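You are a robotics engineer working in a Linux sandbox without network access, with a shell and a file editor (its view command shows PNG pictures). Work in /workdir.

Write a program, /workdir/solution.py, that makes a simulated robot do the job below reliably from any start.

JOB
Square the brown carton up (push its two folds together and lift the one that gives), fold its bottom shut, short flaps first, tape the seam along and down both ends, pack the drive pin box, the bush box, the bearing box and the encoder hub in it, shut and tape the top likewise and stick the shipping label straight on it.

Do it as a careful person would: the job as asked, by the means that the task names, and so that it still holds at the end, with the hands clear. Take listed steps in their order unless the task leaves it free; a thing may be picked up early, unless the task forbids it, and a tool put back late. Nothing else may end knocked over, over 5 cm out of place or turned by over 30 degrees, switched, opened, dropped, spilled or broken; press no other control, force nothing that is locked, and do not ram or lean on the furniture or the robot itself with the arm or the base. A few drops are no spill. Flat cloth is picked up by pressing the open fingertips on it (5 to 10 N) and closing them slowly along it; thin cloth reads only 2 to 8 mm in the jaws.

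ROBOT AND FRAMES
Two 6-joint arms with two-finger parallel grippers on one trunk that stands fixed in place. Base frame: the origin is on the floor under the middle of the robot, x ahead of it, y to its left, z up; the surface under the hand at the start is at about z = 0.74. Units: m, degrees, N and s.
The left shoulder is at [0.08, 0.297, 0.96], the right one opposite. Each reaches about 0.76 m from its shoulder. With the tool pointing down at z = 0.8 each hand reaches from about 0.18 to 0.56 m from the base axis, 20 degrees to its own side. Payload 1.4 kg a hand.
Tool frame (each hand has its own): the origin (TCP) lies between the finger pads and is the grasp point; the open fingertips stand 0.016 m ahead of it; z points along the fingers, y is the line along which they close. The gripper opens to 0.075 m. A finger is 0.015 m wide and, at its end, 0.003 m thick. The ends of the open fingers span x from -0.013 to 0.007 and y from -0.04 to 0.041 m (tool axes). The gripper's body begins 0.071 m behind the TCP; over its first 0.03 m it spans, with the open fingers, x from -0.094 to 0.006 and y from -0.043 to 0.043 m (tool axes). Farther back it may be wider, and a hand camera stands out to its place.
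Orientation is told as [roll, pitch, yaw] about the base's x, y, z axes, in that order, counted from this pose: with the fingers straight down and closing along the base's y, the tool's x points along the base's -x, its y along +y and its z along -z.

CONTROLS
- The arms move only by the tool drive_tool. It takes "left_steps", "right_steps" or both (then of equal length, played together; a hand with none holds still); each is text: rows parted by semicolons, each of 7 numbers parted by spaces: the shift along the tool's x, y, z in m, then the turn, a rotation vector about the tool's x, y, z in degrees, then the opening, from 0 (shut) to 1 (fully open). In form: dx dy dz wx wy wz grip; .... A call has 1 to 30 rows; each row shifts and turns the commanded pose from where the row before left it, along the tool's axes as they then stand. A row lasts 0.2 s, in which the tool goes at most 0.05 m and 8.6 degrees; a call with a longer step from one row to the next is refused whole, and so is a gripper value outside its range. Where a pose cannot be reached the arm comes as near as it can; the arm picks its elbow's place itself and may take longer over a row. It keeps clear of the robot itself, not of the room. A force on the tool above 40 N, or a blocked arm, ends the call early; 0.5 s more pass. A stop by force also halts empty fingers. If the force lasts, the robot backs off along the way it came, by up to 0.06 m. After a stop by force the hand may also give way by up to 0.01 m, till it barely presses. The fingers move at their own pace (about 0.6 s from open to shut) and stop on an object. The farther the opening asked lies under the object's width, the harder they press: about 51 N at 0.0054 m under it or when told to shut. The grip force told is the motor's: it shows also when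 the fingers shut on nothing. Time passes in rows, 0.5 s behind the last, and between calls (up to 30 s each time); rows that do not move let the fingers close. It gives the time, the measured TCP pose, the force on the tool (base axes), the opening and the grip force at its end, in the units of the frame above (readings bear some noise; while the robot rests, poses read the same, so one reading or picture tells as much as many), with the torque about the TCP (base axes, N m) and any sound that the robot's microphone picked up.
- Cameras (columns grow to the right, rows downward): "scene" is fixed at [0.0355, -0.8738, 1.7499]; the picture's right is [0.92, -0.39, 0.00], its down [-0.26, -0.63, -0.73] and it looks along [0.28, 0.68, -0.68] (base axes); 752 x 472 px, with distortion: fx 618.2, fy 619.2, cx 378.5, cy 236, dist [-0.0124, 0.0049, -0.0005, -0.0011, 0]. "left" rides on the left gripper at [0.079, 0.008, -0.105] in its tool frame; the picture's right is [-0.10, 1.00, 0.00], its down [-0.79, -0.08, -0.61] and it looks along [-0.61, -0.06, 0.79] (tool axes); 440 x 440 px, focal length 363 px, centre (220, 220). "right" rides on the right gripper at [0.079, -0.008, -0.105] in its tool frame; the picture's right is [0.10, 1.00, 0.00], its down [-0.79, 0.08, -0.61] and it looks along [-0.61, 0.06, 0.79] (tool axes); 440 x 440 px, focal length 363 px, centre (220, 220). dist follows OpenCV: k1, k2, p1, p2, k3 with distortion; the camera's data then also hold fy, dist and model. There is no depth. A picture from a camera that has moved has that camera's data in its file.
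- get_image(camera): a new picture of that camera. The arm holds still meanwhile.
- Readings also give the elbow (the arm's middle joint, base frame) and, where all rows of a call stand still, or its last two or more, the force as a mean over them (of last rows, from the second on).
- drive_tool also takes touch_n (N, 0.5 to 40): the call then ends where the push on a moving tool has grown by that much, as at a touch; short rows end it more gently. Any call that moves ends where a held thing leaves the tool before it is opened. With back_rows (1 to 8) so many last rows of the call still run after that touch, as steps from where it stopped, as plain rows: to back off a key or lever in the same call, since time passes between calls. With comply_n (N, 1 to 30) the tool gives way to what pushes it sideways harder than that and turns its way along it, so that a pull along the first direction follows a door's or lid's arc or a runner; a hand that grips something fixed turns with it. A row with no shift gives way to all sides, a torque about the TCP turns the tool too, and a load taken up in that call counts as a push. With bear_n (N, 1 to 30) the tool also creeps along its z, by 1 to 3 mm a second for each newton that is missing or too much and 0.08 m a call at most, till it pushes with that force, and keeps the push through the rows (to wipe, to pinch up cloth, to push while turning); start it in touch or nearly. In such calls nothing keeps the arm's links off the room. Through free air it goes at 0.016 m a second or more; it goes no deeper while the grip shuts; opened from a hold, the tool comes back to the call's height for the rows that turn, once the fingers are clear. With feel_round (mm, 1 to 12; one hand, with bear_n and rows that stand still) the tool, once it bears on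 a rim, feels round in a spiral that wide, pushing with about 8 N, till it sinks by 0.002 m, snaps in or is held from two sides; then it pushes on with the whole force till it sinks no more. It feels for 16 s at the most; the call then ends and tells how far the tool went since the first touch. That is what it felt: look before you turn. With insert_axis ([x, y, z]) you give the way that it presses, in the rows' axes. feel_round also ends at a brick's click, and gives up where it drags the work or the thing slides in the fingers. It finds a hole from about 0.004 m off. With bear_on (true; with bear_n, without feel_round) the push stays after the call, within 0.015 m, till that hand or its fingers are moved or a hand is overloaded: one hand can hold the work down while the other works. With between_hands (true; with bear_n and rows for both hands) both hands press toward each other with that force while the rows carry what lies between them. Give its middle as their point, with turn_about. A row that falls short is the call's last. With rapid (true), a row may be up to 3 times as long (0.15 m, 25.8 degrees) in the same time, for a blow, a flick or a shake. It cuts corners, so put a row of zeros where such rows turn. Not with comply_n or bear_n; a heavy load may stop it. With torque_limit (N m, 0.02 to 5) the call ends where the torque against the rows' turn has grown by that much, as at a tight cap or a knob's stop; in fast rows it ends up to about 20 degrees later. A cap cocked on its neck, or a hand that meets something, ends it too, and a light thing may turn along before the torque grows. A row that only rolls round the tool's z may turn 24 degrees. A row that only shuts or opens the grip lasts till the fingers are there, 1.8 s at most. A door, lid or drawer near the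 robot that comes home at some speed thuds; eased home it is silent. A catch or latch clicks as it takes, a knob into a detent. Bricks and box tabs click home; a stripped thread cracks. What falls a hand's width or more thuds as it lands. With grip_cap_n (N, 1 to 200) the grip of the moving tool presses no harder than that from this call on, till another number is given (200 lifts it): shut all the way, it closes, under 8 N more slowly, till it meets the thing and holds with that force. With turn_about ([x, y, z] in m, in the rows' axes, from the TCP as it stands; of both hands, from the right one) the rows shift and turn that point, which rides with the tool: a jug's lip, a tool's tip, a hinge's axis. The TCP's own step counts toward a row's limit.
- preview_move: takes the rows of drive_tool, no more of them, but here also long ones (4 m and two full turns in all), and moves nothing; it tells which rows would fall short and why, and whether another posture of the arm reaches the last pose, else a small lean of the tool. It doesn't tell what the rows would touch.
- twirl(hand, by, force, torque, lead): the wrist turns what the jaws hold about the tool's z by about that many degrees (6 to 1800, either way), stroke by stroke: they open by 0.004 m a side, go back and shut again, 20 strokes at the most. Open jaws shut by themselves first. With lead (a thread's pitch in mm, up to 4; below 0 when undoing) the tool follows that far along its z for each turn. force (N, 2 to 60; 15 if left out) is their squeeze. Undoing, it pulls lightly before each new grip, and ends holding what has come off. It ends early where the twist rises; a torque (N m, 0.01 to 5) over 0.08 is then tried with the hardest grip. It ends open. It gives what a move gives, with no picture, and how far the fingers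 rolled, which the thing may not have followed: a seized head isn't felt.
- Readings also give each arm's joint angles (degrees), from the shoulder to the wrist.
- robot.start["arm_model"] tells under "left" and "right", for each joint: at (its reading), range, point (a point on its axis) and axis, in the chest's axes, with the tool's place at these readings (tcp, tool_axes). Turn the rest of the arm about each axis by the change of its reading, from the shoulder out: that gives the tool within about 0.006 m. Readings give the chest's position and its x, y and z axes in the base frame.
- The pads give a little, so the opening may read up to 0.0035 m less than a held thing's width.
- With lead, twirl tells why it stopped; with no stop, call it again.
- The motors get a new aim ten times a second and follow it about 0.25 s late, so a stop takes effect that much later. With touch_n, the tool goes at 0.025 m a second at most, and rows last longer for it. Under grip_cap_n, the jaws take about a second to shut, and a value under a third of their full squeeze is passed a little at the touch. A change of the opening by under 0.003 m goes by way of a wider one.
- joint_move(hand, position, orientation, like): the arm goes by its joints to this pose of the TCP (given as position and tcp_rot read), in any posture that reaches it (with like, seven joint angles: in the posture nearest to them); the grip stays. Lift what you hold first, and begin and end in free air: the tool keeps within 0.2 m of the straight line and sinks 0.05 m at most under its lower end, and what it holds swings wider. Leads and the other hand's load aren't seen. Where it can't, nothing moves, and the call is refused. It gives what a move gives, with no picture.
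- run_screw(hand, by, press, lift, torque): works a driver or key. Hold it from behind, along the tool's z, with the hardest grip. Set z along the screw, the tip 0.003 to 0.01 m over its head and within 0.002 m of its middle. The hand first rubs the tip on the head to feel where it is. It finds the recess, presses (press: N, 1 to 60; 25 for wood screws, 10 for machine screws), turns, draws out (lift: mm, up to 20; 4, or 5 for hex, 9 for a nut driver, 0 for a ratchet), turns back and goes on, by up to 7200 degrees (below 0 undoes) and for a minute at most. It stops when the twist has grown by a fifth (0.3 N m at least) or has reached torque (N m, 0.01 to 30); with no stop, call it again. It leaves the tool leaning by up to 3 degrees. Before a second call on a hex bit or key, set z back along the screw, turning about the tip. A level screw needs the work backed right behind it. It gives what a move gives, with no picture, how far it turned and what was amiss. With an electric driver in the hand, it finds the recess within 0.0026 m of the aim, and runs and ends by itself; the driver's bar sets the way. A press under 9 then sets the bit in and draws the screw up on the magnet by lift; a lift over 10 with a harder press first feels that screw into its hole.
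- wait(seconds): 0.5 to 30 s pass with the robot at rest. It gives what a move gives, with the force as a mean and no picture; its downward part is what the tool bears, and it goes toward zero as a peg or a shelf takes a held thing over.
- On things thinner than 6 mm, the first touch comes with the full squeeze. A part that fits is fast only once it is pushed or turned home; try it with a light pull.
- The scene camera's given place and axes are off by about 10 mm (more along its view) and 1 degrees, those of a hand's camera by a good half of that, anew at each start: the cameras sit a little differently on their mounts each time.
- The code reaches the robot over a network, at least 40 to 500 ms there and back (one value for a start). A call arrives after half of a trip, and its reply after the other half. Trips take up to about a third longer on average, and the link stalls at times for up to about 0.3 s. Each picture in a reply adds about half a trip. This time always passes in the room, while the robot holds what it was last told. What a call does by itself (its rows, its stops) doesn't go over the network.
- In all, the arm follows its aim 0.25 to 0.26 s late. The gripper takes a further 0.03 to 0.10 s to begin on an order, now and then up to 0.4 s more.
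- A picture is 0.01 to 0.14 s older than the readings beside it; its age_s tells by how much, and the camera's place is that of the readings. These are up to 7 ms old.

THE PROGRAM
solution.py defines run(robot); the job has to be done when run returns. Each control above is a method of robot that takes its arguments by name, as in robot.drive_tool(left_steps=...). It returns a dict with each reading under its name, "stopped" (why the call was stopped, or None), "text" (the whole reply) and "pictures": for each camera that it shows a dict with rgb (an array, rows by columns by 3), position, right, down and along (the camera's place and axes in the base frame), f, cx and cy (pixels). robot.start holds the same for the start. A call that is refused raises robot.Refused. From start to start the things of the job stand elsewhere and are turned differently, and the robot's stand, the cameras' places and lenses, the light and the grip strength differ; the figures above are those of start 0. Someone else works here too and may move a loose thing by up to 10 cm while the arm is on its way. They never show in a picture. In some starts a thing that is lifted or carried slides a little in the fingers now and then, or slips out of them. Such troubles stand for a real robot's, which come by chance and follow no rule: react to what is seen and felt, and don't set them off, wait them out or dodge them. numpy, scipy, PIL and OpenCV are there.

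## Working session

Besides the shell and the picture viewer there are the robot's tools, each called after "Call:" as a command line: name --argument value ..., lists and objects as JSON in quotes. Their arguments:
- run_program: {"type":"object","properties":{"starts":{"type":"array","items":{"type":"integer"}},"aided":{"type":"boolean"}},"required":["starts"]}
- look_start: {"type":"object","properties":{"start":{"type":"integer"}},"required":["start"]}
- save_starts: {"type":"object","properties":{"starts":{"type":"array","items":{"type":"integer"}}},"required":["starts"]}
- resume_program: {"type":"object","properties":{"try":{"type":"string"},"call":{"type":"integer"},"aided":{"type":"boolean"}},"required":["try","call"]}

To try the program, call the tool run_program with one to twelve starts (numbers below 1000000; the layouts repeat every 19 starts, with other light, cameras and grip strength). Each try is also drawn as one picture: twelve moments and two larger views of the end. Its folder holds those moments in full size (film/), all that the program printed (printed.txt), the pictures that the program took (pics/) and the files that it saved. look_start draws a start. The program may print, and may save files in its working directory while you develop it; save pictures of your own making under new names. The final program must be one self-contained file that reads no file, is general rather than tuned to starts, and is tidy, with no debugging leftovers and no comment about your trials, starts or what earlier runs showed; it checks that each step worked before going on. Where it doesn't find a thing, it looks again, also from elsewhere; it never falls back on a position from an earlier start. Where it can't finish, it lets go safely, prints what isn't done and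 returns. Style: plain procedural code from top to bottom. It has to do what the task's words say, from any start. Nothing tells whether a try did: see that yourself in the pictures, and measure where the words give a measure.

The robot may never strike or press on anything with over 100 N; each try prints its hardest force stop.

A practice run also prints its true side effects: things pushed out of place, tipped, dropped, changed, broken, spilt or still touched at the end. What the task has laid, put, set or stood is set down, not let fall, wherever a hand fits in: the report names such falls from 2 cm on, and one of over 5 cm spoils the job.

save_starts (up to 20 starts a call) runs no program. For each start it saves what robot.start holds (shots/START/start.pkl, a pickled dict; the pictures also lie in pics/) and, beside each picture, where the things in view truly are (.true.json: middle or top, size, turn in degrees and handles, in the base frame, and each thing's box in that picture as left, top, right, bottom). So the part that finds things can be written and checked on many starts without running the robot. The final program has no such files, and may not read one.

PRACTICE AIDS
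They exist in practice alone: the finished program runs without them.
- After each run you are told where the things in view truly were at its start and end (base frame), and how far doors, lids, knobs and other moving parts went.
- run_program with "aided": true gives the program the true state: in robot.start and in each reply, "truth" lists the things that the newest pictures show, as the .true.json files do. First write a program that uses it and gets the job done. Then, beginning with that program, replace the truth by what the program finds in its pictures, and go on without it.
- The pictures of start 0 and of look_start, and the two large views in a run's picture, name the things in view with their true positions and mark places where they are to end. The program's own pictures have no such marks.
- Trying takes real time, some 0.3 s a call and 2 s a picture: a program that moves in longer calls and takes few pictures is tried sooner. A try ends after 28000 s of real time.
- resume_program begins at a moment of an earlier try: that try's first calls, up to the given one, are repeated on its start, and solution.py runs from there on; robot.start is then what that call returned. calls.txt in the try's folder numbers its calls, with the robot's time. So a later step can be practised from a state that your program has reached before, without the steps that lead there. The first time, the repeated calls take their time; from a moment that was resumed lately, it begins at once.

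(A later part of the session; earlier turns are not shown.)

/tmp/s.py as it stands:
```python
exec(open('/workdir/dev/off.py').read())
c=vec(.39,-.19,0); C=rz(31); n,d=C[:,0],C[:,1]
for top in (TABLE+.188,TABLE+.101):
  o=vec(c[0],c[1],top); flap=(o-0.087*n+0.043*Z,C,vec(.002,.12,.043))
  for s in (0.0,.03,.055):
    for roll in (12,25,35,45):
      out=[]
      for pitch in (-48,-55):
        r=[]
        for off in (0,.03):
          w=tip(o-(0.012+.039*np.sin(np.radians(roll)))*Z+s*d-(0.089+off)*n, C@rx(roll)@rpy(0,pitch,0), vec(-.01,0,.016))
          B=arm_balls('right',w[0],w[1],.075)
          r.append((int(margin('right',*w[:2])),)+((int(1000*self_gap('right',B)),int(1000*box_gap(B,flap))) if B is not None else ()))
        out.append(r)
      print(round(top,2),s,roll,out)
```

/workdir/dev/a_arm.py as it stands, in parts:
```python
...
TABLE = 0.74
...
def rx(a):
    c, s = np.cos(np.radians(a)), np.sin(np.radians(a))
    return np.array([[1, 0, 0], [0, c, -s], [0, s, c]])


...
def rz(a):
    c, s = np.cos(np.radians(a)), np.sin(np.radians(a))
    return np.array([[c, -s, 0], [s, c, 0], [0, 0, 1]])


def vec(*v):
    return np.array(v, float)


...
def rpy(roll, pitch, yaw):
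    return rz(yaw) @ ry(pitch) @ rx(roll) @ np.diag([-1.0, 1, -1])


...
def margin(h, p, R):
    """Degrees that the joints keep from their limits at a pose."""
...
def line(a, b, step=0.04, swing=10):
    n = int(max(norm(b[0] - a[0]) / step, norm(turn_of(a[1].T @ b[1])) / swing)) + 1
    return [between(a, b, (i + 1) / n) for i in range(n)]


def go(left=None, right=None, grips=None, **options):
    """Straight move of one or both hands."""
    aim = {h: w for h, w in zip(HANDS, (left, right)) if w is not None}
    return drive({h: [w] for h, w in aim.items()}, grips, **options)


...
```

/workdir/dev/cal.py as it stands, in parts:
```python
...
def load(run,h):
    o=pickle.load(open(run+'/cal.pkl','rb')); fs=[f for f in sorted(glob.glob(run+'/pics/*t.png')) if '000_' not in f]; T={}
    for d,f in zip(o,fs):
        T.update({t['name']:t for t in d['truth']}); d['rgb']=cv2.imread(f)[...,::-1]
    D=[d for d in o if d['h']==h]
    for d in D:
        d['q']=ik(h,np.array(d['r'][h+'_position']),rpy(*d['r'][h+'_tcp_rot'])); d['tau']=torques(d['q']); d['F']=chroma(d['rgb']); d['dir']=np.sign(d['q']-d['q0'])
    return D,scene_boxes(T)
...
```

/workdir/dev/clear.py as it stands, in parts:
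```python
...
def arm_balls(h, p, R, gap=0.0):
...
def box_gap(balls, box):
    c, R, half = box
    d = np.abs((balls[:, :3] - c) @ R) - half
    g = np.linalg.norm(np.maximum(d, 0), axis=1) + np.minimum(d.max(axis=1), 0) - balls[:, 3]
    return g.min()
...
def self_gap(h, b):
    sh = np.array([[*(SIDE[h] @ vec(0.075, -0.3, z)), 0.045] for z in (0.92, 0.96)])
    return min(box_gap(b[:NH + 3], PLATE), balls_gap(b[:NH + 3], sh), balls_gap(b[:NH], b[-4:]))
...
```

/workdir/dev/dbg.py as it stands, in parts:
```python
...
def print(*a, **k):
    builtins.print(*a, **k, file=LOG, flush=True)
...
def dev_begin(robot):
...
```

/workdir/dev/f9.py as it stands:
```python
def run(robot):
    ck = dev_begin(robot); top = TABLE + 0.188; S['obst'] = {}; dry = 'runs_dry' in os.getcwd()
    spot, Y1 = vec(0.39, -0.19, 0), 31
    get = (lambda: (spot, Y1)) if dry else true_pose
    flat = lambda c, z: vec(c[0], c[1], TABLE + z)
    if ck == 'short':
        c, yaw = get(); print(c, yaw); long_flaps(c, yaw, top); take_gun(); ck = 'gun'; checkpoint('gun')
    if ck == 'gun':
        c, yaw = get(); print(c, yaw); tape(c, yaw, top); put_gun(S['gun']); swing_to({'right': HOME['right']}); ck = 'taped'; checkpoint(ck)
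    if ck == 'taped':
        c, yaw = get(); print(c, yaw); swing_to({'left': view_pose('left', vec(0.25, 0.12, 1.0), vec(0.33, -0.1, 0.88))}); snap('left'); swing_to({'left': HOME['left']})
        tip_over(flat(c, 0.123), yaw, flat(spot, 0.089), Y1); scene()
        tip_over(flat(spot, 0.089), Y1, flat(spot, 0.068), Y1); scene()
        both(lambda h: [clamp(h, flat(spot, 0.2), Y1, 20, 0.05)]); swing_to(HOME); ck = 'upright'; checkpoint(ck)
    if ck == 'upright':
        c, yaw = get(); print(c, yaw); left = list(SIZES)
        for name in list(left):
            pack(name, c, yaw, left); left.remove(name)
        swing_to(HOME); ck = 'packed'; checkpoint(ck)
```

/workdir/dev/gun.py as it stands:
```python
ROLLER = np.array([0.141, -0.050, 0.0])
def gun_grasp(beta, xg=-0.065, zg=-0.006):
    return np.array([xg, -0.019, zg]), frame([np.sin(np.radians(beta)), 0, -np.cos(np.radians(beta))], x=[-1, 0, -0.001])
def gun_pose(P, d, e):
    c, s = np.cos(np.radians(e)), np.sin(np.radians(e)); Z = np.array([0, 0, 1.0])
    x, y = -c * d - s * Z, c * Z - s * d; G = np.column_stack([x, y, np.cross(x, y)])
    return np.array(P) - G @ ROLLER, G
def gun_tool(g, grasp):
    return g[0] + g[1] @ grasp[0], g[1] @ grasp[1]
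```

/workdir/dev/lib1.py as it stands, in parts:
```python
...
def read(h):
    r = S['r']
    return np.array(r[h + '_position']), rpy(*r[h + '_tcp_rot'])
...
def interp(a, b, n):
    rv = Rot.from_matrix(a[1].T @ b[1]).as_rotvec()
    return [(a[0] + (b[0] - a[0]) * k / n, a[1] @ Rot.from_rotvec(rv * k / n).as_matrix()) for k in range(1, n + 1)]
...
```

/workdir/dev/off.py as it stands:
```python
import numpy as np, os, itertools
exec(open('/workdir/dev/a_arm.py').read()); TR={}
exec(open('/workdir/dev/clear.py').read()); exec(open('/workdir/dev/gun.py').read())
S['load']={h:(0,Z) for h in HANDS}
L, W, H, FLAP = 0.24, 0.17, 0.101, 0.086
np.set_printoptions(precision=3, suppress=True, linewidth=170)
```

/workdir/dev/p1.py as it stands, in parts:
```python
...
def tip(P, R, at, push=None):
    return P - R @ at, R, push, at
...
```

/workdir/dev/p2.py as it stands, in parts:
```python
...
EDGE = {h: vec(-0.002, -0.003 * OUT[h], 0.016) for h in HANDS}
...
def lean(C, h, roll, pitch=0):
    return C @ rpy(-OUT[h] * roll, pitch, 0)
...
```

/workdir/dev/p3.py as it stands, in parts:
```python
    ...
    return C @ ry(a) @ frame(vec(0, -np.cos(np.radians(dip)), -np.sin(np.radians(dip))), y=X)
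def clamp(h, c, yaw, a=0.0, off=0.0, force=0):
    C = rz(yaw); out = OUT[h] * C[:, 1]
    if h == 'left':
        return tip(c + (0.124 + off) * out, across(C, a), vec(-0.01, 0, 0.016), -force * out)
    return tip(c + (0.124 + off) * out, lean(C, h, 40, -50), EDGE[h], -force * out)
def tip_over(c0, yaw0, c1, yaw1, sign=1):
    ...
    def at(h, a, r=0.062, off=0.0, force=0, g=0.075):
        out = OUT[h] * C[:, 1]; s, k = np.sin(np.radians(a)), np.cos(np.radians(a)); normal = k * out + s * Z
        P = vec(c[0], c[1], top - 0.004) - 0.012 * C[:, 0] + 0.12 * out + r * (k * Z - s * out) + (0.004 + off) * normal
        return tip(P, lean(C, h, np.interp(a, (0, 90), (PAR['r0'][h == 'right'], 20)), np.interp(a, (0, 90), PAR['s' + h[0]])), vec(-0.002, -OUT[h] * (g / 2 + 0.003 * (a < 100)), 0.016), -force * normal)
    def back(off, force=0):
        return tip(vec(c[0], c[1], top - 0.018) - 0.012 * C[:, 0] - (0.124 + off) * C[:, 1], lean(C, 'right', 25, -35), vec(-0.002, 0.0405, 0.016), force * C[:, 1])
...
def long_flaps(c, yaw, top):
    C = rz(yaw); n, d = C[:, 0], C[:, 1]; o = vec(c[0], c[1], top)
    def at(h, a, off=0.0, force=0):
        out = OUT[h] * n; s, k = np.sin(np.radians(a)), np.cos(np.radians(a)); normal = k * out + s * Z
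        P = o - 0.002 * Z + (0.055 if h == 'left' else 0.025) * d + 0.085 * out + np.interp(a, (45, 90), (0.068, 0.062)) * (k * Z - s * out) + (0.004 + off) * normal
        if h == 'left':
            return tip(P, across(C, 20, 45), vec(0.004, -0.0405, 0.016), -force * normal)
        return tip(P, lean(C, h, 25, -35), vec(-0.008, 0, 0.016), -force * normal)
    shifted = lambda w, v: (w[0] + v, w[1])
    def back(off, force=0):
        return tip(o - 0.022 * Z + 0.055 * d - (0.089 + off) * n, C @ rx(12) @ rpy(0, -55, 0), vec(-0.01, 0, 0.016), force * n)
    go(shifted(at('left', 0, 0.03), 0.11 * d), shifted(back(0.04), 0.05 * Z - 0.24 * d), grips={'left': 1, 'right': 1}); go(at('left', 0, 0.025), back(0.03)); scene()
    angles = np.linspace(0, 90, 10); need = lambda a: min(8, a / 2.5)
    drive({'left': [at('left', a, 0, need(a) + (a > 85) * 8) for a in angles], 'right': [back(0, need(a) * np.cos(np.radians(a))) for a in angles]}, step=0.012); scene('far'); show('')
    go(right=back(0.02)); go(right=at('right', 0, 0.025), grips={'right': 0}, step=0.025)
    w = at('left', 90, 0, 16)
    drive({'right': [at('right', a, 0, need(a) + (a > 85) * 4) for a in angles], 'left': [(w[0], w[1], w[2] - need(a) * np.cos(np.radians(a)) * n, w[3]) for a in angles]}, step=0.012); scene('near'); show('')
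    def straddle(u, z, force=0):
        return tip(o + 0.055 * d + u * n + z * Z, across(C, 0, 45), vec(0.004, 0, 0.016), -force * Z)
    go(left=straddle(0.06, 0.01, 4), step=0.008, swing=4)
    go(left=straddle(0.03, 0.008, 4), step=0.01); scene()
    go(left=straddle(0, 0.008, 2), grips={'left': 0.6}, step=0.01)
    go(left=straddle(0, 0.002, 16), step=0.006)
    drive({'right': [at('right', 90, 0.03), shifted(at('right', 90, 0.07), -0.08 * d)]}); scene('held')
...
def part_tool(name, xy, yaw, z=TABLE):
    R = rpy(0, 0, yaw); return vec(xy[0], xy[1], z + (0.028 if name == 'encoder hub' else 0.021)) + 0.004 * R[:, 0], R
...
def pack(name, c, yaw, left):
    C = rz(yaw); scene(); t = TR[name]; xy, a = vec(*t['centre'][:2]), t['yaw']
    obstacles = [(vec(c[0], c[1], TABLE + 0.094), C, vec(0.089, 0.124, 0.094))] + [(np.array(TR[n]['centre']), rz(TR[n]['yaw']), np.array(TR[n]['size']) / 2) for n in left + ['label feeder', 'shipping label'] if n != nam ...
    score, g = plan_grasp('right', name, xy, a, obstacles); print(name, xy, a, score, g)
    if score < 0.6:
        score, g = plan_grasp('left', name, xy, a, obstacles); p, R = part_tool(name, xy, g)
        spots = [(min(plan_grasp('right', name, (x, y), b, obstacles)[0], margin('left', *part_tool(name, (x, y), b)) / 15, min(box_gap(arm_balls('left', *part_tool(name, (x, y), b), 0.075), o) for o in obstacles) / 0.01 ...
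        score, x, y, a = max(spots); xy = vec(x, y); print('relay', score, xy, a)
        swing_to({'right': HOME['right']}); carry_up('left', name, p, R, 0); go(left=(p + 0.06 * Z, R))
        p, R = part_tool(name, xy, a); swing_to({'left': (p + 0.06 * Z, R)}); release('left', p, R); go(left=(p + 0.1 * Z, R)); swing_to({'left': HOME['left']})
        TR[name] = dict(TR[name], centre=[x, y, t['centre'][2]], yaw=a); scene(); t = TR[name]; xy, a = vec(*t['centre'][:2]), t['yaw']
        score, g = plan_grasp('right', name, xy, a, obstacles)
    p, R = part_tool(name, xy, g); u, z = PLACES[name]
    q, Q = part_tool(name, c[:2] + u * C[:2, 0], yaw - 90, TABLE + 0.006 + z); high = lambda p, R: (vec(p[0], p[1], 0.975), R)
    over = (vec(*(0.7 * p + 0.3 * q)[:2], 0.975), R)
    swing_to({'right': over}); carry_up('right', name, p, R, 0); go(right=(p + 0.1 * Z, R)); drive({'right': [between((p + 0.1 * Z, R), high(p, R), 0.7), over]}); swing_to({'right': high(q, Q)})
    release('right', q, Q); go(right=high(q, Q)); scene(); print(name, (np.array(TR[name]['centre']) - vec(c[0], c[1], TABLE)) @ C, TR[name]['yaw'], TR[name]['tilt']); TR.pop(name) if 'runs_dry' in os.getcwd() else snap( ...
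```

```bash
cd /workdir && sed -i 's#dev/off.py#dev/scan.py#' /tmp/s.py && OMP_NUM_THREADS=1 timeout 100 python3 /tmp/s.py
```

```text
0.93 0.0 12 [[(22, 37, -2), (21, 17, 26)], [(16, 28, 3), (15, 3, 31)]]
0.93 0.0 25 [[(25, 35, -2), (24, 12, 26)], [(18, 27, 3), (18, 1, 31)]]
0.93 0.0 35 [[(28, 34, -2), (27, 10, 26)], [(20, 26, 3), (21, 1, 31)]]
0.93 0.0 45 [[(27, 35, -2), (27, 9, 26)], [(23, 26, 3), (22, 1, 31)]]
0.93 0.03 12 [[(19, 20, -2), (17, -4, 26)], [(12, 13, 3), (12, -9, 31)]]
0.93 0.03 25 [[(20, 21, -2), (19, -1, 26)], [(13, 11, 3), (12, -14, 31)]]
0.93 0.03 35 [[(21, 19, -2), (21, -2, 26)], [(14, 11, 3), (14, -14, 31)]]
0.93 0.03 45 [[(23, 19, -2), (23, -5, 26)], [(15, 11, 3), (16, -14, 31)]]
0.93 0.055 12 [[(17, 10, -2), (15, -17, 26)], [(10, 1, 3), (9, -18, 31)]]
0.93 0.055 25 [[(16, 10, -2), (15, -16, 26)], [(9, -1, 3), (9, -19, 31)]]
0.93 0.055 35 [[(17, 7, -2), (16, -13, 26)], [(9, -1, 3), (9, -24, 31)]]
0.93 0.055 45 [[(18, 6, -2), (17, -15, 26)], [(9, -1, 3), (10, -27, 31)]]
0.84 0.0 12 [[(8, 30, -2), (5, 4, 26)], [(1, 20, 3), (0, 9, 31)]]
0.84 0.0 25 [[(13, 34, -2), (11, 9, 26)], [(7, 36, 3), (6, 18, 31)]]
0.84 0.0 35 [[(18, 37, -2), (17, 15, 26)], [(11, 40, 3), (12, 23, 31)]]
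0.84 0.0 45 [[(25, 41, -2), (24, 20, 26)], [(17, 43, 3), (19, 27, 31)]]
0.84 0.03 12 [[(3, 15, -2), (0, -9, 26)], [(-3, -2, 3), (-5, -16, 31)]]
0.84 0.03 25 [[(7, 19, -2), (4, -2, 26)], [(0, 15, 3), (-1, 5, 31)]]
0.84 0.03 35 [[(11, 23, -2), (10, 4, 26)], [(4, 29, 3), (3, 18, 31)]]
0.84 0.03 45 [[(16, 28, -2), (16, 11, 26)], [(9, 33, 3), (9, 23, 31)]]
0.84 0.055 12 [[(1, 2, -2), (-2, -15, 26)], [(-6, -15, 3), (-9, -33, 31)]]
0.84 0.055 25 [[(2, 7, -2), (0, -6, 26)], [(-4, -5, 3), (-7, -20, 31)]]
0.84 0.055 35 [[(5, 13, -2), (3, 1, 26)], [(-1, 8, 3), (-3, -1, 31)]]
0.84 0.055 45 [[(10, 19, -2), (9, 8, 26)], [(2, 25, 3), (1, 17, 31)]]
```

```bash
cd /workdir && python3 - <<'E'
s=open('dev/p3.py').read()
s=s.replace("(0.055 if h == 'left' else 0.025) * d + 0.085","(0.042 if h == 'left' else 0.015) * d + 0.085")
s=s.replace("return tip(o - 0.022 * Z + 0.055 * d - (0.089 + off) * n, C @ rx(12) @ rpy(0, -55, 0), vec(-0.01, 0, 0.016), force * n)","return tip(o - 0.036 * Z + 0.022 * d - (0.089 + off) * n, C @ rx(38) @ rpy(0, -53, 0), vec(-0.01, 0, 0.016), force * n)")
s=s.replace("shifted(back(0.04), 0.05 * Z - 0.24 * d), grips={'left': 1, 'right': 1}); go(at('left', 0, 0.025), back(0.03))","shifted(back(0.03), 0.04 * Z - 0.2 * d), grips={'left': 1, 'right': 1}); go(at('left', 0, 0.025), back(0.02))")
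s=s.replace("lean(C, h, 40, -50), EDGE[h]","lean(C, h, roll, -50), EDGE[h]").replace("def clamp(h, c, yaw, a=0.0, off=0.0, force=0):\n","def clamp(h, c, yaw, a=0.0, off=0.0, force=0):\n    roll = np.interp(c[2] - TABLE, (0.09, 0.13), (40, 30))\n")
s=s.replace("for x in (0.25, 0.28, 0.31, 0.34) for y in (0.0, 0.03, 0.06)","for x in (0.22, 0.25, 0.28, 0.31, 0.34, 0.37) for y in (0.0, 0.03, 0.06, 0.09)")
open('dev/p3.py','w').write(s)
s=open('dev/f9.py').read()
s=s.replace("flat(spot, 0.2), Y1, 20, 0.05","flat(spot, 0.17), Y1, 20, 0.05").replace("vec(0.25, 0.12, 1.0)","vec(0.29, 0.12, 1.0)")
open('dev/f9.py','w').write(s)
E
./mk.sh dev/a_arm.py dev/dbg.py dev/clear.py dev/gun.py dev/p1.py dev/p2.py dev/p3.py dev/f9.py; ./D 16 runs/034_start16/ck_short.pkl; grep -E "relay|box|hub" runs_dry/x/log.txt | grep -v HIT | head -20
```

```text
dry ok t=341
HIT call 2 {'right self': -4}
HIT call 6 {'right self': -4}
HIT call 74 {'left self': -4}
MARGIN right [ 0.38  -0.051  0.975] [34.262 40.55  53.052 87.955 88.662 34.248]
MARGIN right [ 0.38  -0.051  0.975] [34.262 40.55  53.052 87.955 88.662 34.248]
MARGIN right [ 0.387 -0.065  0.976] [31.653 38.7   55.995 86.909 88.742 39.015]
HIT call 167 {'right encoder hub': -3}
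MARGIN right [0.363 0.078 0.943] [ 56.651  53.752  36.     91.177  88.17  -93.36 ]

drive pin box [0.316 0.285] 128.0 -1 None
relay -0.6718718004906871 [0.37 0.  ] 0
grasp drive pin box left 0.0
grasp drive pin box right 0.0
drive pin box [0.081 0.173 0.015] 0 0
bush box [0.241 0.154] -159.0 0.1987699880979957 21.0
relay -0.6718718004906871 [0.37 0.  ] 0
grasp bush box left 0.0
grasp bush box right 0.0
bush box [0.081 0.173 0.015] 0 0
bearing box [0.274 0.041] -92.0 1.0295298363840246 -2.0
grasp bearing box right 0.0
bearing box [0.02  0.258 0.01 ] -92.0 0
encoder hub [0.36 0.08] -90.0 1.0177255776297054 150.0
grasp encoder hub right 0.0
encoder hub [0.113 0.247 0.013] -90.0 0
```

```bash
cd /workdir && cat > /tmp/lay.py <<'E'
import json,glob,numpy as np,cv2
ims=[]
for n in range(19):
    T={}
    for f in glob.glob(f'/workdir/shots/{n}/pics/*.true.json'):
        for t in json.load(open(f))['things']: T[t['name']]=t
    im=np.full((300,390,3),255,np.uint8)
    px=lambda p:(int(150-p[1]*300),int(270-p[0]*300))
    def box(c,yaw,sz,col):
        a=np.radians(yaw); R=np.array([[np.cos(a),-np.sin(a)],[np.sin(a),np.cos(a)]])
        cv2.polylines(im,[np.array([px(c[:2]+R@(np.array(s)*sz[:2]/2)) for s in((1,1),(1,-1),(-1,-1),(-1,1))])],True,col,1)
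    for k,col in(('drive pin box',(0,160,0)),('bush box',(0,0,255)),('bearing box',(255,0,0)),('encoder hub',(128,128,128)),('label feeder',(0,0,0)),('shipping label',(200,0,200)),('red tape gun',(0,128,255))):
        if k in T and 'size' in T[k]: box(np.array(T[k]['centre']),T[k]['yaw'],np.array(T[k]['size']),col)
    t=T['brown carton']; y=t['yaw']+90; a=np.radians(y); e=np.array([np.sin(a),-np.cos(a)])
    box(np.array(t['centre'][:2])+.085*e,y,np.array([.273,.41]),(0,80,140))
    box(np.array([.39,-.19]),31,np.array([.178,.248]),(200,200,0))
    for s in(-1,1): cv2.circle(im,px((.06,.3*s)),5,(0,0,0))
    cv2.line(im,px((.125,.4)),px((.125,-.4)),(0,0,0)); cv2.putText(im,str(n),(5,20),0,.7,(0,0,0))
    ims.append(im[40:280])
    cv2.putText(ims[-1],str(n),(5,20),0,.7,(0,0,0))
ims.append(ims[0]*0+255)
cv2.imwrite('/workdir/v/lay.png',np.vstack([np.hstack(ims[i:i+4]) for i in range(0,20,4)]))
E
timeout 100 python3 /tmp/lay.py
```

```text
Traceback (most recent call last):
  File "/tmp/lay.py", line 14, in <module>
    t=T['brown carton']; y=t['yaw']+90; a=np.radians(y); e=np.array([np.sin(a),-np.cos(a)])
      ~^^^^^^^^^^^^^^^^
KeyError: 'brown carton'
```

View /workdir/v/lay.png

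```text
The path /workdir/v/lay.png does not exist. Please provide a valid path.
```

```bash
cd /workdir && python3 - <<'E'
import json,glob
for n in range(19):
    T={}
    for f in glob.glob(f'/workdir/shots/{n}/pics/*.true.json'):
        for t in json.load(open(f))['things']: T[t['name']]=t
    print(n,[k for k in ('brown carton','brown carton back wall','brown carton left wall','red tape gun','drive pin box','bush box','bearing box','encoder hub','label feeder','shipping label') if k not in T], T.get('red tape gun',{}).get('centre'),T.get('red tape gun',{}).get('yaw'))
    if n==16:
        for k,t in T.items(): print({a:b for a,b in t.items() if a!='box'})
E
```

```text
0 ['red tape gun'] None None
1 ['red tape gun'] None None
2 ['red tape gun', 'label feeder'] None None
3 ['brown carton', 'red tape gun', 'label feeder'] None None
4 ['red tape gun', 'drive pin box'] None None
5 ['red tape gun'] None None
6 ['red tape gun', 'label feeder'] None None
7 ['red tape gun'] None None
8 ['red tape gun', 'label feeder'] None None
9 ['red tape gun', 'label feeder'] None None
10 ['red tape gun'] None None
11 ['bush box'] [0.444, -0.563, 0.769] 5.0
12 ['red tape gun'] None None
13 ['red tape gun', 'label feeder'] None None
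14 ['brown carton', 'red tape gun', 'label feeder'] None None
15 ['red tape gun', 'drive pin box'] None None
16 ['red tape gun'] None None
{'name': 'brown carton', 'centre': [0.375, -0.115, 0.742], 'size': [0.24, 0.101, 0.004], 'yaw': -90.0, 'tilt': 0, 'foot_top_z': [0.74, 0.743]}
{'name': 'drive pin box', 'centre': [0.316, 0.285, 0.755], 'size': [0.075, 0.042, 0.03], 'yaw': 128.0, 'tilt': 0, 'foot_top_z': [0.74, 0.77]}
{'name': 'brown carton inside', 'top': [0.33, -0.115, 0.828], 'size': [0.228, 0.158], 'yaw': -90.0}
{'name': 'bush box', 'centre': [0.241, 0.154, 0.755], 'size': [0.075, 0.05, 0.03], 'yaw': -159.0, 'tilt': 0, 'foot_top_z': [0.74, 0.77]}
{'name': 'bearing box', 'centre': [0.274, 0.041, 0.75], 'size': [0.052, 0.052, 0.02], 'yaw': -92.0, 'tilt': 0, 'foot_top_z': [0.74, 0.76]}
{'name': 'encoder hub', 'centre': [0.36, 0.08, 0.753], 'size': [0.054, 0.054, 0.026], 'yaw': -90.0, 'tilt': 0, 'foot_top_z': [0.74, 0.766]}
{'name': 'shipping label', 'centre': [0.49, 0.13, 0.815], 'size': [0.076, 0.114, 0.0], 'yaw': -90.0, 'tilt': 0, 'foot_top_z': [0.814, 0.816]}
{'name': 'brown carton front bottom flap', 'centre': [0.281, -0.115, 0.742], 'handles': [[0.246, -0.076, 0.742]], 'moves': 'turns', 'axis': [0.0, 1.0, 0.0], 'pivot': [0.324, -0.115, 0.742], 'now': 0.0, 'shut_open': [90.0, 0.0]}
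{'name': 'brown carton left bottom flap', 'centre': [0.285, -0.08, 0.749], 'handles': [[0.25, -0.107, 0.75]], 'moves': 'turns', 'axis': [0.0, -1.0, 0.03], 'pivot': [0.328, -0.08, 0.749], 'now': 0.0, 'shut_open': [90.0, 0.0]}
{'name': 'brown carton left wall', 'centre': [0.375, -0.08, 0.749], 'moves': 'turns', 'axis': [-1.0, 0.0, 0.0], 'pivot': [0.375, -0.165, 0.75], 'now': 2.0, 'shut_open': [90.0, 0.0]}
{'name': 'brown carton back bottom flap', 'centre': [0.281, -0.285, 0.752], 'handles': [[0.246, -0.324, 0.752]], 'moves': 'turns', 'axis': [0.0, -1.0, 0.0], 'pivot': [0.324, -0.285, 0.752], 'now': 0.0, 'shut_open': [90.0, 0.0]}
{'name': 'brown carton back wall', 'centre': [0.375, -0.285, 0.752], 'moves': 'turns', 'axis': [-1.0, 0.0, 0.0], 'pivot': [0.375, -0.405, 0.75], 'now': 178.0, 'shut_open': [90.0, 0.0]}
{'name': 'brown carton left top flap', 'centre': [0.465, -0.08, 0.749], 'handles': [[0.5, -0.08, 0.749]], 'moves': 'turns', 'axis': [0.0, 1.0, -0.03], 'pivot': [0.422, -0.08, 0.749], 'now': 0.0, 'shut_open': [90.0, 0.0]}
{'name': 'brown carton front top flap', 'centre': [0.469, -0.115, 0.742], 'handles': [[0.504, -0.115, 0.742]], 'moves': 'turns', 'axis': [0.0, -1.0, 0.0], 'pivot': [0.426, -0.115, 0.742], 'now': 0.0, 'shut_open': [90.0, 0.0]}
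{'name': 'label feeder', 'centre': [0.516, 0.13, 0.777], 'size': [0.12, 0.118, 0.075], 'yaw': -90.0, 'tilt': 0, 'foot_top_z': [0.74, 0.815]}
{'name': 'brown carton right bottom flap', 'centre': [0.285, -0.32, 0.745], 'handles': [[0.25, -0.293, 0.744]], 'moves': 'turns', 'axis': [0.0, 1.0, -0.03], 'pivot': [0.328, -0.32, 0.745], 'now': -0.0, 'shut_open': [90.0, 0.0]}
17 ['red tape gun'] None None
18 ['brown carton', 'red tape gun', 'label feeder'] None None
```

```bash
cd /workdir && python3 - <<'E'
s=open('/tmp/lay.py').read()
s=s.replace("t=T['brown carton']; y=t['yaw']+90; a=np.radians(y); e=np.array([np.sin(a),-np.cos(a)])","t=T['brown carton back wall']; y=np.degrees(np.arctan2(-t['axis'][1],-t['axis'][0])); a=np.radians(y); e=np.array([np.sin(a),-np.cos(a)])").replace("+.085*e","-.085*e")
open('/tmp/lay.py','w').write(s)
E
timeout 100 python3 /tmp/lay.py
```

```text
(no output)
```

View /workdir/v/lay.png

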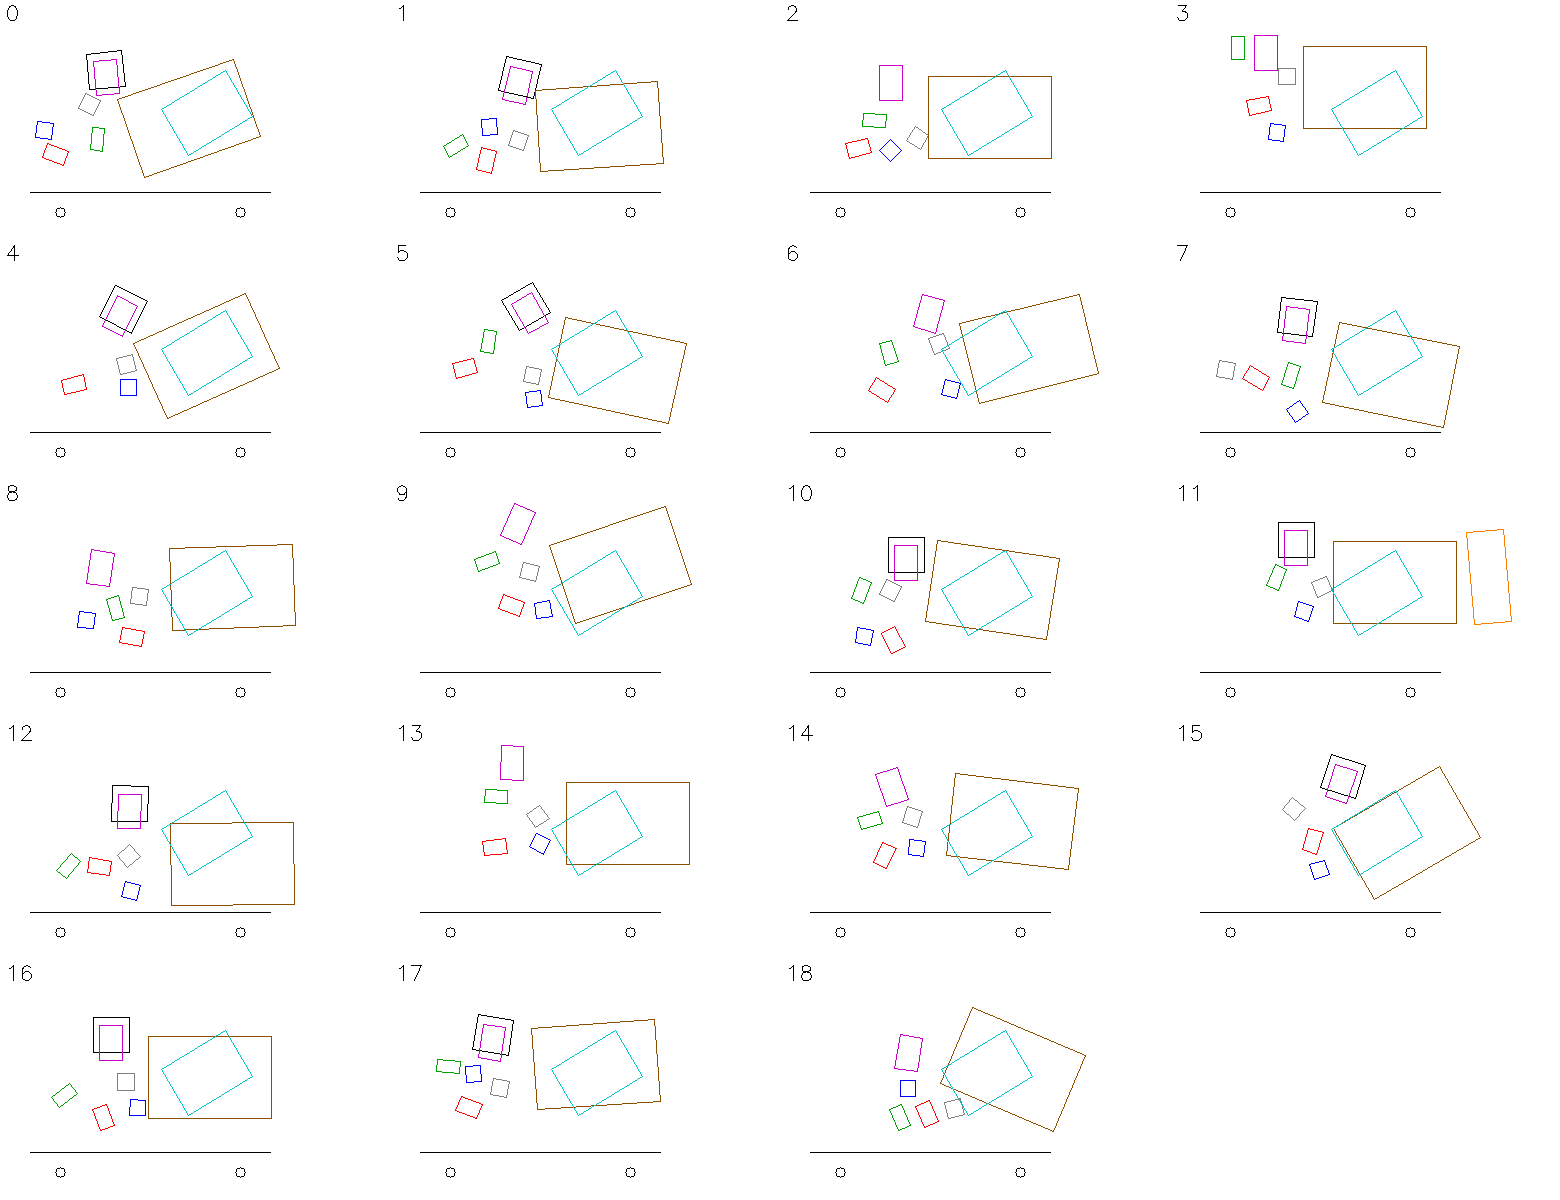

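```bash
cd /workdir && python3 - <<'E'
s=open('dev/f9.py').read()
s=s.replace("    if ck == 'upright':\n","    if ck == 'upright' and first == 'upright':\n").replace("ck = dev_begin(robot);","ck = first = dev_begin(robot);")
open('dev/f9.py','w').write(s)
E
./mk.sh dev/a_arm.py dev/dbg.py dev/clear.py dev/gun.py dev/p1.py dev/p2.py dev/p3.py dev/f9.py; ./D 16 runs/034_start16/ck_short.pkl
```

```text
dry ok t=179
HIT call 2 {'right self': -4}
HIT call 6 {'right self': -4}
HIT call 74 {'left self': -4}
```

Call:
resume_program --try "034_start16" --call 51 --aided true

```text
start 16: the program ran to its end; ended at 265 s after 83 calls; force stops 0; side effects: none; picture: runs/036_start16/film.png
truly, at the start (base frame, m): brown carton middle [0.375, -0.115, 0.742], turned -90.0 degrees; drive pin box middle [0.316, 0.285, 0.755], turned 128.0 degrees; brown carton inside top [0.33, -0.115, 0.828], turned -90.0 degrees; bush box middle [0.241, 0.154, 0.755], turned -159.0 degrees; bearing box middle [0.274, 0.041, 0.75], turned -92.0 degrees; encoder hub middle [0.36, 0.08, 0.753], turned -90.0 degrees; shipping label middle [0.49, 0.13, 0.815], turned -90.0 degrees; brown carton front bottom flap middle [0.281, -0.115, 0.742], turned to 0.0 degrees (shut 90.0, open 0.0); brown carton left bottom flap middle [0.285, -0.08, 0.749], turned to 0.0 degrees (shut 90.0, open 0.0); brown carton left wall middle [0.375, -0.08, 0.749], turned to 2.0 degrees (shut 90.0, open 0.0); brown carton back bottom flap middle [0.281, -0.285, 0.752], turned to 0.0 degrees (shut 90.0, open 0.0); brown carton back wall middle [0.375, -0.285, 0.752], turned to 178.0 degrees (shut 90.0, open 0.0); brown carton left top flap middle [0.465, -0.08, 0.749], turned to 0.0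 degrees (shut 90.0, open 0.0); brown carton front top flap middle [0.469, -0.115, 0.742], turned to 0.0 degrees (shut 90.0, open 0.0); label feeder middle [0.516, 0.13, 0.777], turned -90.0 degrees; brown carton right bottom flap middle [0.285, -0.32, 0.745], turned to -0.0 degrees (shut 90.0, open 0.0)
truly, at the end (base frame, m): brown carton middle [0.461, -0.149, 0.792], turned -61.0 degrees; drive pin box middle [0.316, 0.285, 0.755], turned 128.0 degrees; bush box middle [0.241, 0.154, 0.755], turned -159.0 degrees; bearing box middle [0.274, 0.041, 0.75], turned -92.0 degrees; shipping label middle [0.49, 0.13, 0.815], turned -90.0 degrees; red tape gun middle [0.358, -0.617, 0.769], turned 30.0 degrees; brown carton right top flap middle [0.446, -0.3, 0.882], turned to -0.0 degrees (shut 90.0, open 0.0); brown carton back top flap middle [0.312, -0.237, 0.886], turned to 1.2 degrees (shut 90.0, open 0.0); brown carton right wall middle [0.446, -0.3, 0.792], turned to 88.9 degrees (shut 90.0, open 0.0); brown carton back wall middle [0.311, -0.237, 0.792], turned to 91.1 degrees (shut 90.0, open 0.0); label feeder middle [0.516, 0.13, 0.777], turned -90.0 degrees; brown carton right bottom flap middle [0.424, -0.262, 0.748], turned to 93.6 degrees (shut 90.0, open 0.0); brown carton back bottom flap middle [0.349, -0.216, 0.742], turned to 90.4 degrees (shut 90.0, open 0.0); brown carton left top flap middle [0.327, -0.087, 0.882], turned to 0.0 degrees (shut 90.0, open 0.0); brown carton front bottom flap middle [0.424, -0.171, 0.742], turned to 90.5 degrees (shut 90.0, open 0.0); brown carton left wall middle [0.327, -0.087, 0.792], turned to 88.9 degrees (shut 90.0, open 0.0)
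truly, parts that move: brown carton front bottom flap turns from 90 (shut) to 0 (open) degrees: 0 at the start, -0.7 to 90.8 on the way, 90.5 at the end; brown carton left bottom flap turns from 90 (shut) to 0 (open) degrees: 0 at the start, 0 to 105.8 on the way, 96.9 at the end; brown carton left wall turns from 90 (shut) to 0 (open) degrees: 2 at the start, 2 to 88.9 on the way, 88.9 at the end; brown carton back bottom flap turns from 90 (shut) to 0 (open) degrees: 0 at the start, -1.3 to 90.6 on the way, 90.4 at the end; brown carton back wall turns from 90 (shut) to 0 (open) degrees: 178 at the start, 91.1 to 178 on the way, 91.1 at the end; brown carton left top flap turns from 90 (shut) to 0 (open) degrees: 0 at the start, 0 to 0 on the way, 0 at the end; brown carton front top flap turns from 90 (shut) to 0 (open) degrees: 0 at the start, 0 to 4.4 on the way, 0.4 at the end; brown carton right bottom flap turns from 90 (shut) to 0 (open) degrees: -0 at the start, -0 to 106 on the way, 93.6 at the end
```

```bash
cd /workdir && ./L 200 | grep -v "^ *$" | head -70; ./M 5 0.7 '1,20p'
```

```text
RESUME ../034_start16/ck_short.pkl 0.03 94.3
     wall 88 bot[lrfb] 106,106,-1,-1 top 0,0,?,? ([0.311, -0.232, 0.876], -58.0, 90)
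[ 0.387 -0.189  0.876] 32.0
     wall 88 bot[lrfb] 106,106,-1,-1 top 0,?,0,? ([0.311, -0.232, 0.876], -58.0, 90)
    far wall 89 bot[lrfb] 99,95,-1,90 top 0,?,1,1 ([0.312, -0.234, 0.876], -56.0, 90)
 t105 l [ 0.412 -0.104  0.927] e [-4  7 -2] [2 1 0] F [-1  3 22] g0.075 [42 34 82 22 66  1]
 t105 r [ 0.284 -0.227  0.895] e [0 1 2] [ 0 -1  0] F [ 1 -2  0] g0.075 [-18 -17 156  15  31 -16]
    near wall 89 bot[lrfb] 99,98,91,91 top 0,0,2,2 ([0.314, -0.233, 0.876], -56.0, 90)
 t113 l [ 0.406 -0.108  0.926] e [-9  3 -3] [ 1  2 -1] F [-1  1 19] g0.075 [42 33 83 21 64  2]
 t113 r [ 0.351 -0.2    0.942] e [1 2 5] [ 1 -1  0] F [-1  0 22] g0.000 [  2  -2 121  41  51 -30]
     wall 89 bot[lrfb] 99,95,91,90 top 0,0,2,2 ([0.313, -0.234, 0.876], -56.0, 90)
    held wall 89 bot[lrfb] 104,97,91,90 top 0,?,?,-1 ([0.31, -0.236, 0.876], -56.0, 90)
CHECKPOINT gun call 76 t 138.8
     wall 89 bot[lrfb] 104,97,91,90 top 0,?,?,-1 ([0.31, -0.236, 0.876], -56.0, 90)
[ 0.383 -0.19   0.876] 34.0
near t148 roller [  -4. -146.  -64.] gap 0.0218
press t151 roller [  -1. -137.  -60.] gap 0.0218
  >> call 82 heard: rip, rip
up t154 roller [   6. -131.    4.] gap 0.0218
corner t156 roller [   1. -111.   13.] gap 0.0218
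on t158 roller [  -0. -108.   12.] gap 0.0218
  >> call 85 heard: rip, rip
top t160 roller [ -2. -48.  12.] gap 0.0218
     wall 89 bot[lrfb] 104,97,91,91 top 0,?,?,-1 ([0.309, -0.236, 0.876], -56.0, 90)
    hold wall 89 bot[lrfb] 102,97,91,91 top 0,?,?,-2 ([0.307, -0.237, 0.876], -56.0, 90)
 t167 l [ 0.39  -0.063  0.938] e [-3  7 -2] [1 2 1] F [-3  8 18] g0.000 [32 32 91 17 39 11]
  >> call 91 heard: rip, rip, rip, rip
far t173 roller [-5. 95. 14.] gap 0.0218
  >> call 92 heard: rip
edge t174 roller [  0. 125.  11.] gap 0.0218
over t176 roller [  2. 135.   5.] gap 0.0218
below t178 roller [  0. 139. -16.] gap 0.0218
touch t179 roller [  1. 137. -19.] gap 0.0218
  >> call 96 heard: rip
press t180 roller [ -3. 133. -15.] gap 0.0218
  >> call 97 heard: rip
down t182 roller [ -3. 131. -57.] gap 0.0218
  >> call 99 heard: snap
away t188 roller [  9. 191.  48.] gap 0.0218
CHECKPOINT taped call 111 t 216.0
     wall 89 bot[lrfb] 99,96,91,90 top ?,0,1,? ([0.316, -0.242, 0.876], -55.0, 90)
[ 0.388 -0.193  0.876] 35.0
    clamped wall 89 bot[lrfb] 99,96,91,90 top 0,0,0,? ([0.321, -0.243, 0.876], -54.0, 90)
 t231 l [ 0.304 -0.084  0.87 ] e [-1 -8  7] [-2 -1 -1] F [-8 10  6] g0.075 [ 76  27 129 -39 133 -33]
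 t231 r [ 0.457 -0.309  0.87 ] e [0 1 1] [1 0 0] F [ 6 -9  0] g0.000 [-19  36  93  55  32 -70]
    turned wall 89 bot[lrfb] 99,95,91,90 top 0,0,0,? ([0.396, -0.184, 0.988], -59.0, 178)
     wall 89 bot[lrfb] 98,94,91,90 top 0,0,0,1 ([0.398, -0.185, 0.915], -60.0, 180)
    clamped wall 89 bot[lrfb] 98,94,91,90 top 0,0,0,1 ([0.404, -0.185, 0.915], -58.0, 180)
 t248 l [ 0.316 -0.077  0.837] e [ 0 -9  7] [-3 -1 -1] F [-8 13  5] g0.075 [ 73  33 134 -54 127 -36]
 t248 r [ 0.452 -0.313  0.833] e [-1 -1 -1] [1 0 0] F [  6 -10   1] g0.000 [-21  46  88  62  30 -79]
    turned wall 89 bot[lrfb] 98,94,91,90 top 0,0,0,1 ([0.465, -0.142, 0.893], -59.0, 93)
     wall 89 bot[lrfb] 97,94,90,90 top 0,0,0,1 ([0.461, -0.149, 0.792], -61.0, 90)
CHECKPOINT upright call 134 t 265.4
```

View /workdir/v/a.png

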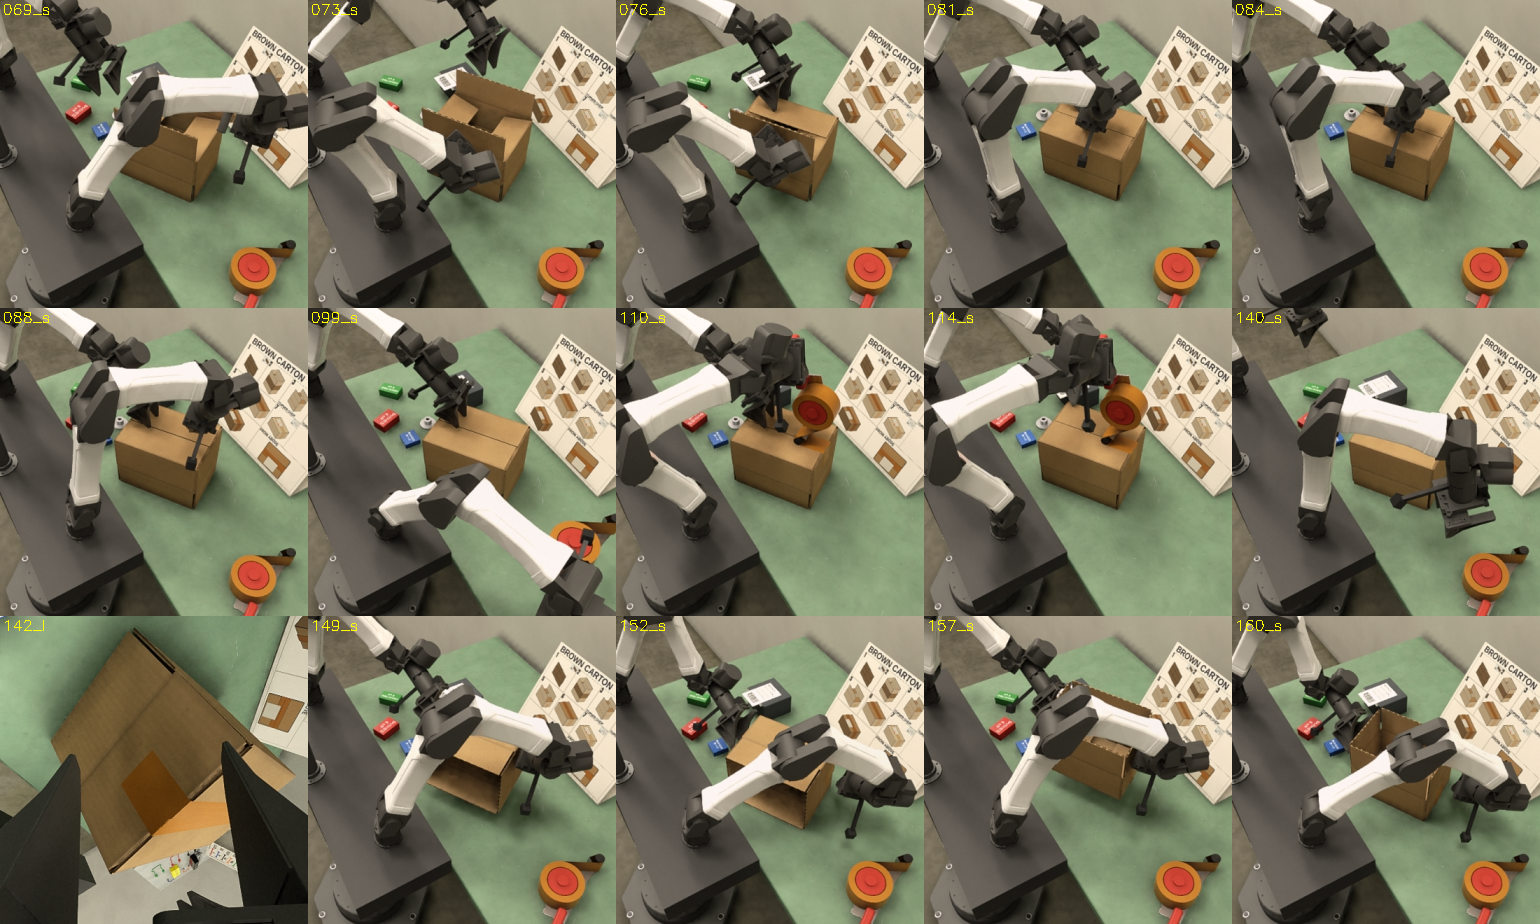

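```bash
cd /workdir; python3 - <<'E'
import cv2,numpy as np
a=cv2.imread('runs/036_start16/pics/142_left.png'); a=cv2.resize(cv2.rotate(a,cv2.ROTATE_180),None,fx=1.6,fy=1.6,interpolation=cv2.INTER_CUBIC)
b=cv2.imread('runs/036_start16/pics/114_scene.png')[130:330,320:520]; b=cv2.resize(b,(704,704),interpolation=cv2.INTER_CUBIC)
cv2.imwrite('v/a.png',np.hstack([a,b]))
E
```

```text
(no output)
```

View /workdir/v/a.png

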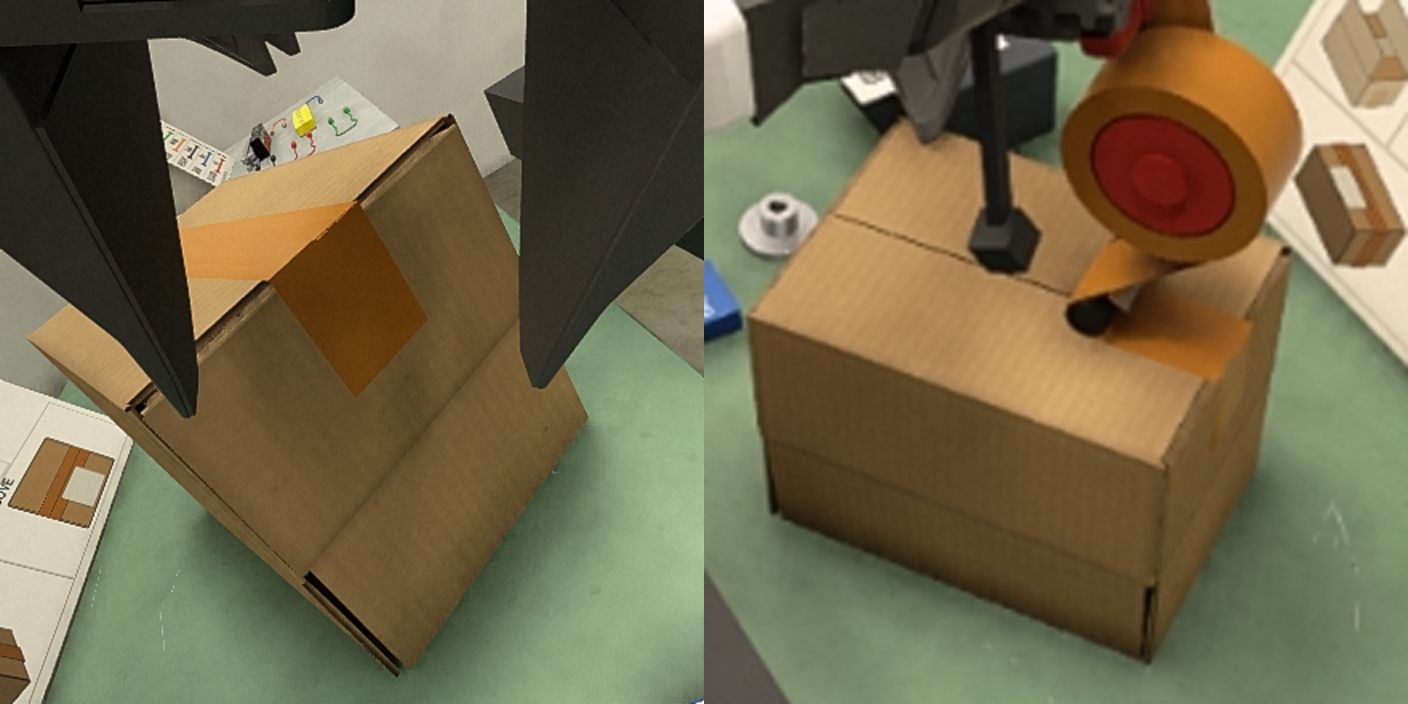

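```bash
cd /workdir && cat > /tmp/truth.py <<'E'
import json,glob
def truth(n):
    T={}
    for f in glob.glob(f'/workdir/shots/{n}/pics/*.true.json'):
        for t in json.load(open(f))['things']: T[t['name']]=t
    return T
E
cp /tmp/truth.py dev/truth.py; cat > /tmp/s.py <<'E'
exec(open('/workdir/dev/scan.py').read()); exec(open('/workdir/dev/truth.py').read())
import time
c=vec(.39,-.19,0); C=rz(31)
carton=(vec(c[0], c[1], TABLE + 0.094), C, vec(0.089, 0.124, 0.094))
def sc(h,p,R,obst):
    m=min(margin(h,p,R),margin(h,p+.05*Z,R))
    if m<0: return -1
    B=arm_balls(h,p,R,.075)
    return min(m/10,self_gap(h,B)/.015,*[box_gap(B,o)/.012 for o in obst])
print('map of relay feasibility with carton only: rows x, cols y (left first)')
ys=np.arange(.2,-.1,-.02); print('    ',' '.join('%3d'%round(y*100) for y in ys))
for x in np.arange(.5,.17,-.02):
    row=[]
    for y in ys:
        k=0
        for b in range(0,180,15):
            f=lambda h:max(sc(h,*part_tool('bush box',(x,y),b+a),[carton]) for a in (0,180))
            k+= f('right')>1 and f('left')>1
        row.append('%3d'%k if k else '  .')
    print('%.2f'%x,' '.join(row))
E
OMP_NUM_THREADS=1 timeout 200 python3 /tmp/s.py
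```

```text
map of relay feasibility with carton only: rows x, cols y (left first)
      20  18  16  14  12  10   8   6   4   2   0  -2  -4  -6  -8 -10
0.50   .   .   .   .   .   .   .   .   .   .   .   .   .   .   .   .
0.48   .   .   .   .   .   .   .   .   .   .   .   .   .   .   .   .
0.46   .   .   .   .   .   .   .   .   3   .   .   .   .   .   .   .
0.44   .   .   .   .   .   .   .   3   2   .   1   .   .   .   .   .
0.42   .   .   .   .   .   .   3   2   3   2   .   .   .   .   .   .
0.40   .   .   .   .   .   3   2   3   4   1   .   .   .   .   .   .
0.38   .   .   .   .   3   3   4   8   5   1   .   .   .   .   .   .
0.36   .   .   .   1   3   5   9   6   4   .   .   .   .   .   .   .
0.34   .   .   .   3   4   9   8   6   4   .   .   .   .   .   .   .
0.32   .   .   2   3   7  12   8   5   3   .   .   .   .   .   .   .
0.30   .   .   3   5  12  12  10   5   3   1   .   .   .   .   .   .
0.28   .   1   3   7  12  12  12   7   4   3   .   .   .   .   .   .
0.26   .   3   4  12  12  12  12  12   5   3   1   .   .   .   .   .
0.24   .   1   3   9   9   9   9   9   4   2   1   .   .   .   .   .
0.22   .   .   1   4   4   4   4   3   3   .   .   .   .   .   .   .
0.20   .   .   .   .   .   .   .   .   .   .   .   .   .   .   .   .
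0.18   .   .   .   .   .   .   .   .   .   .   .   .   .   .   .   .
```

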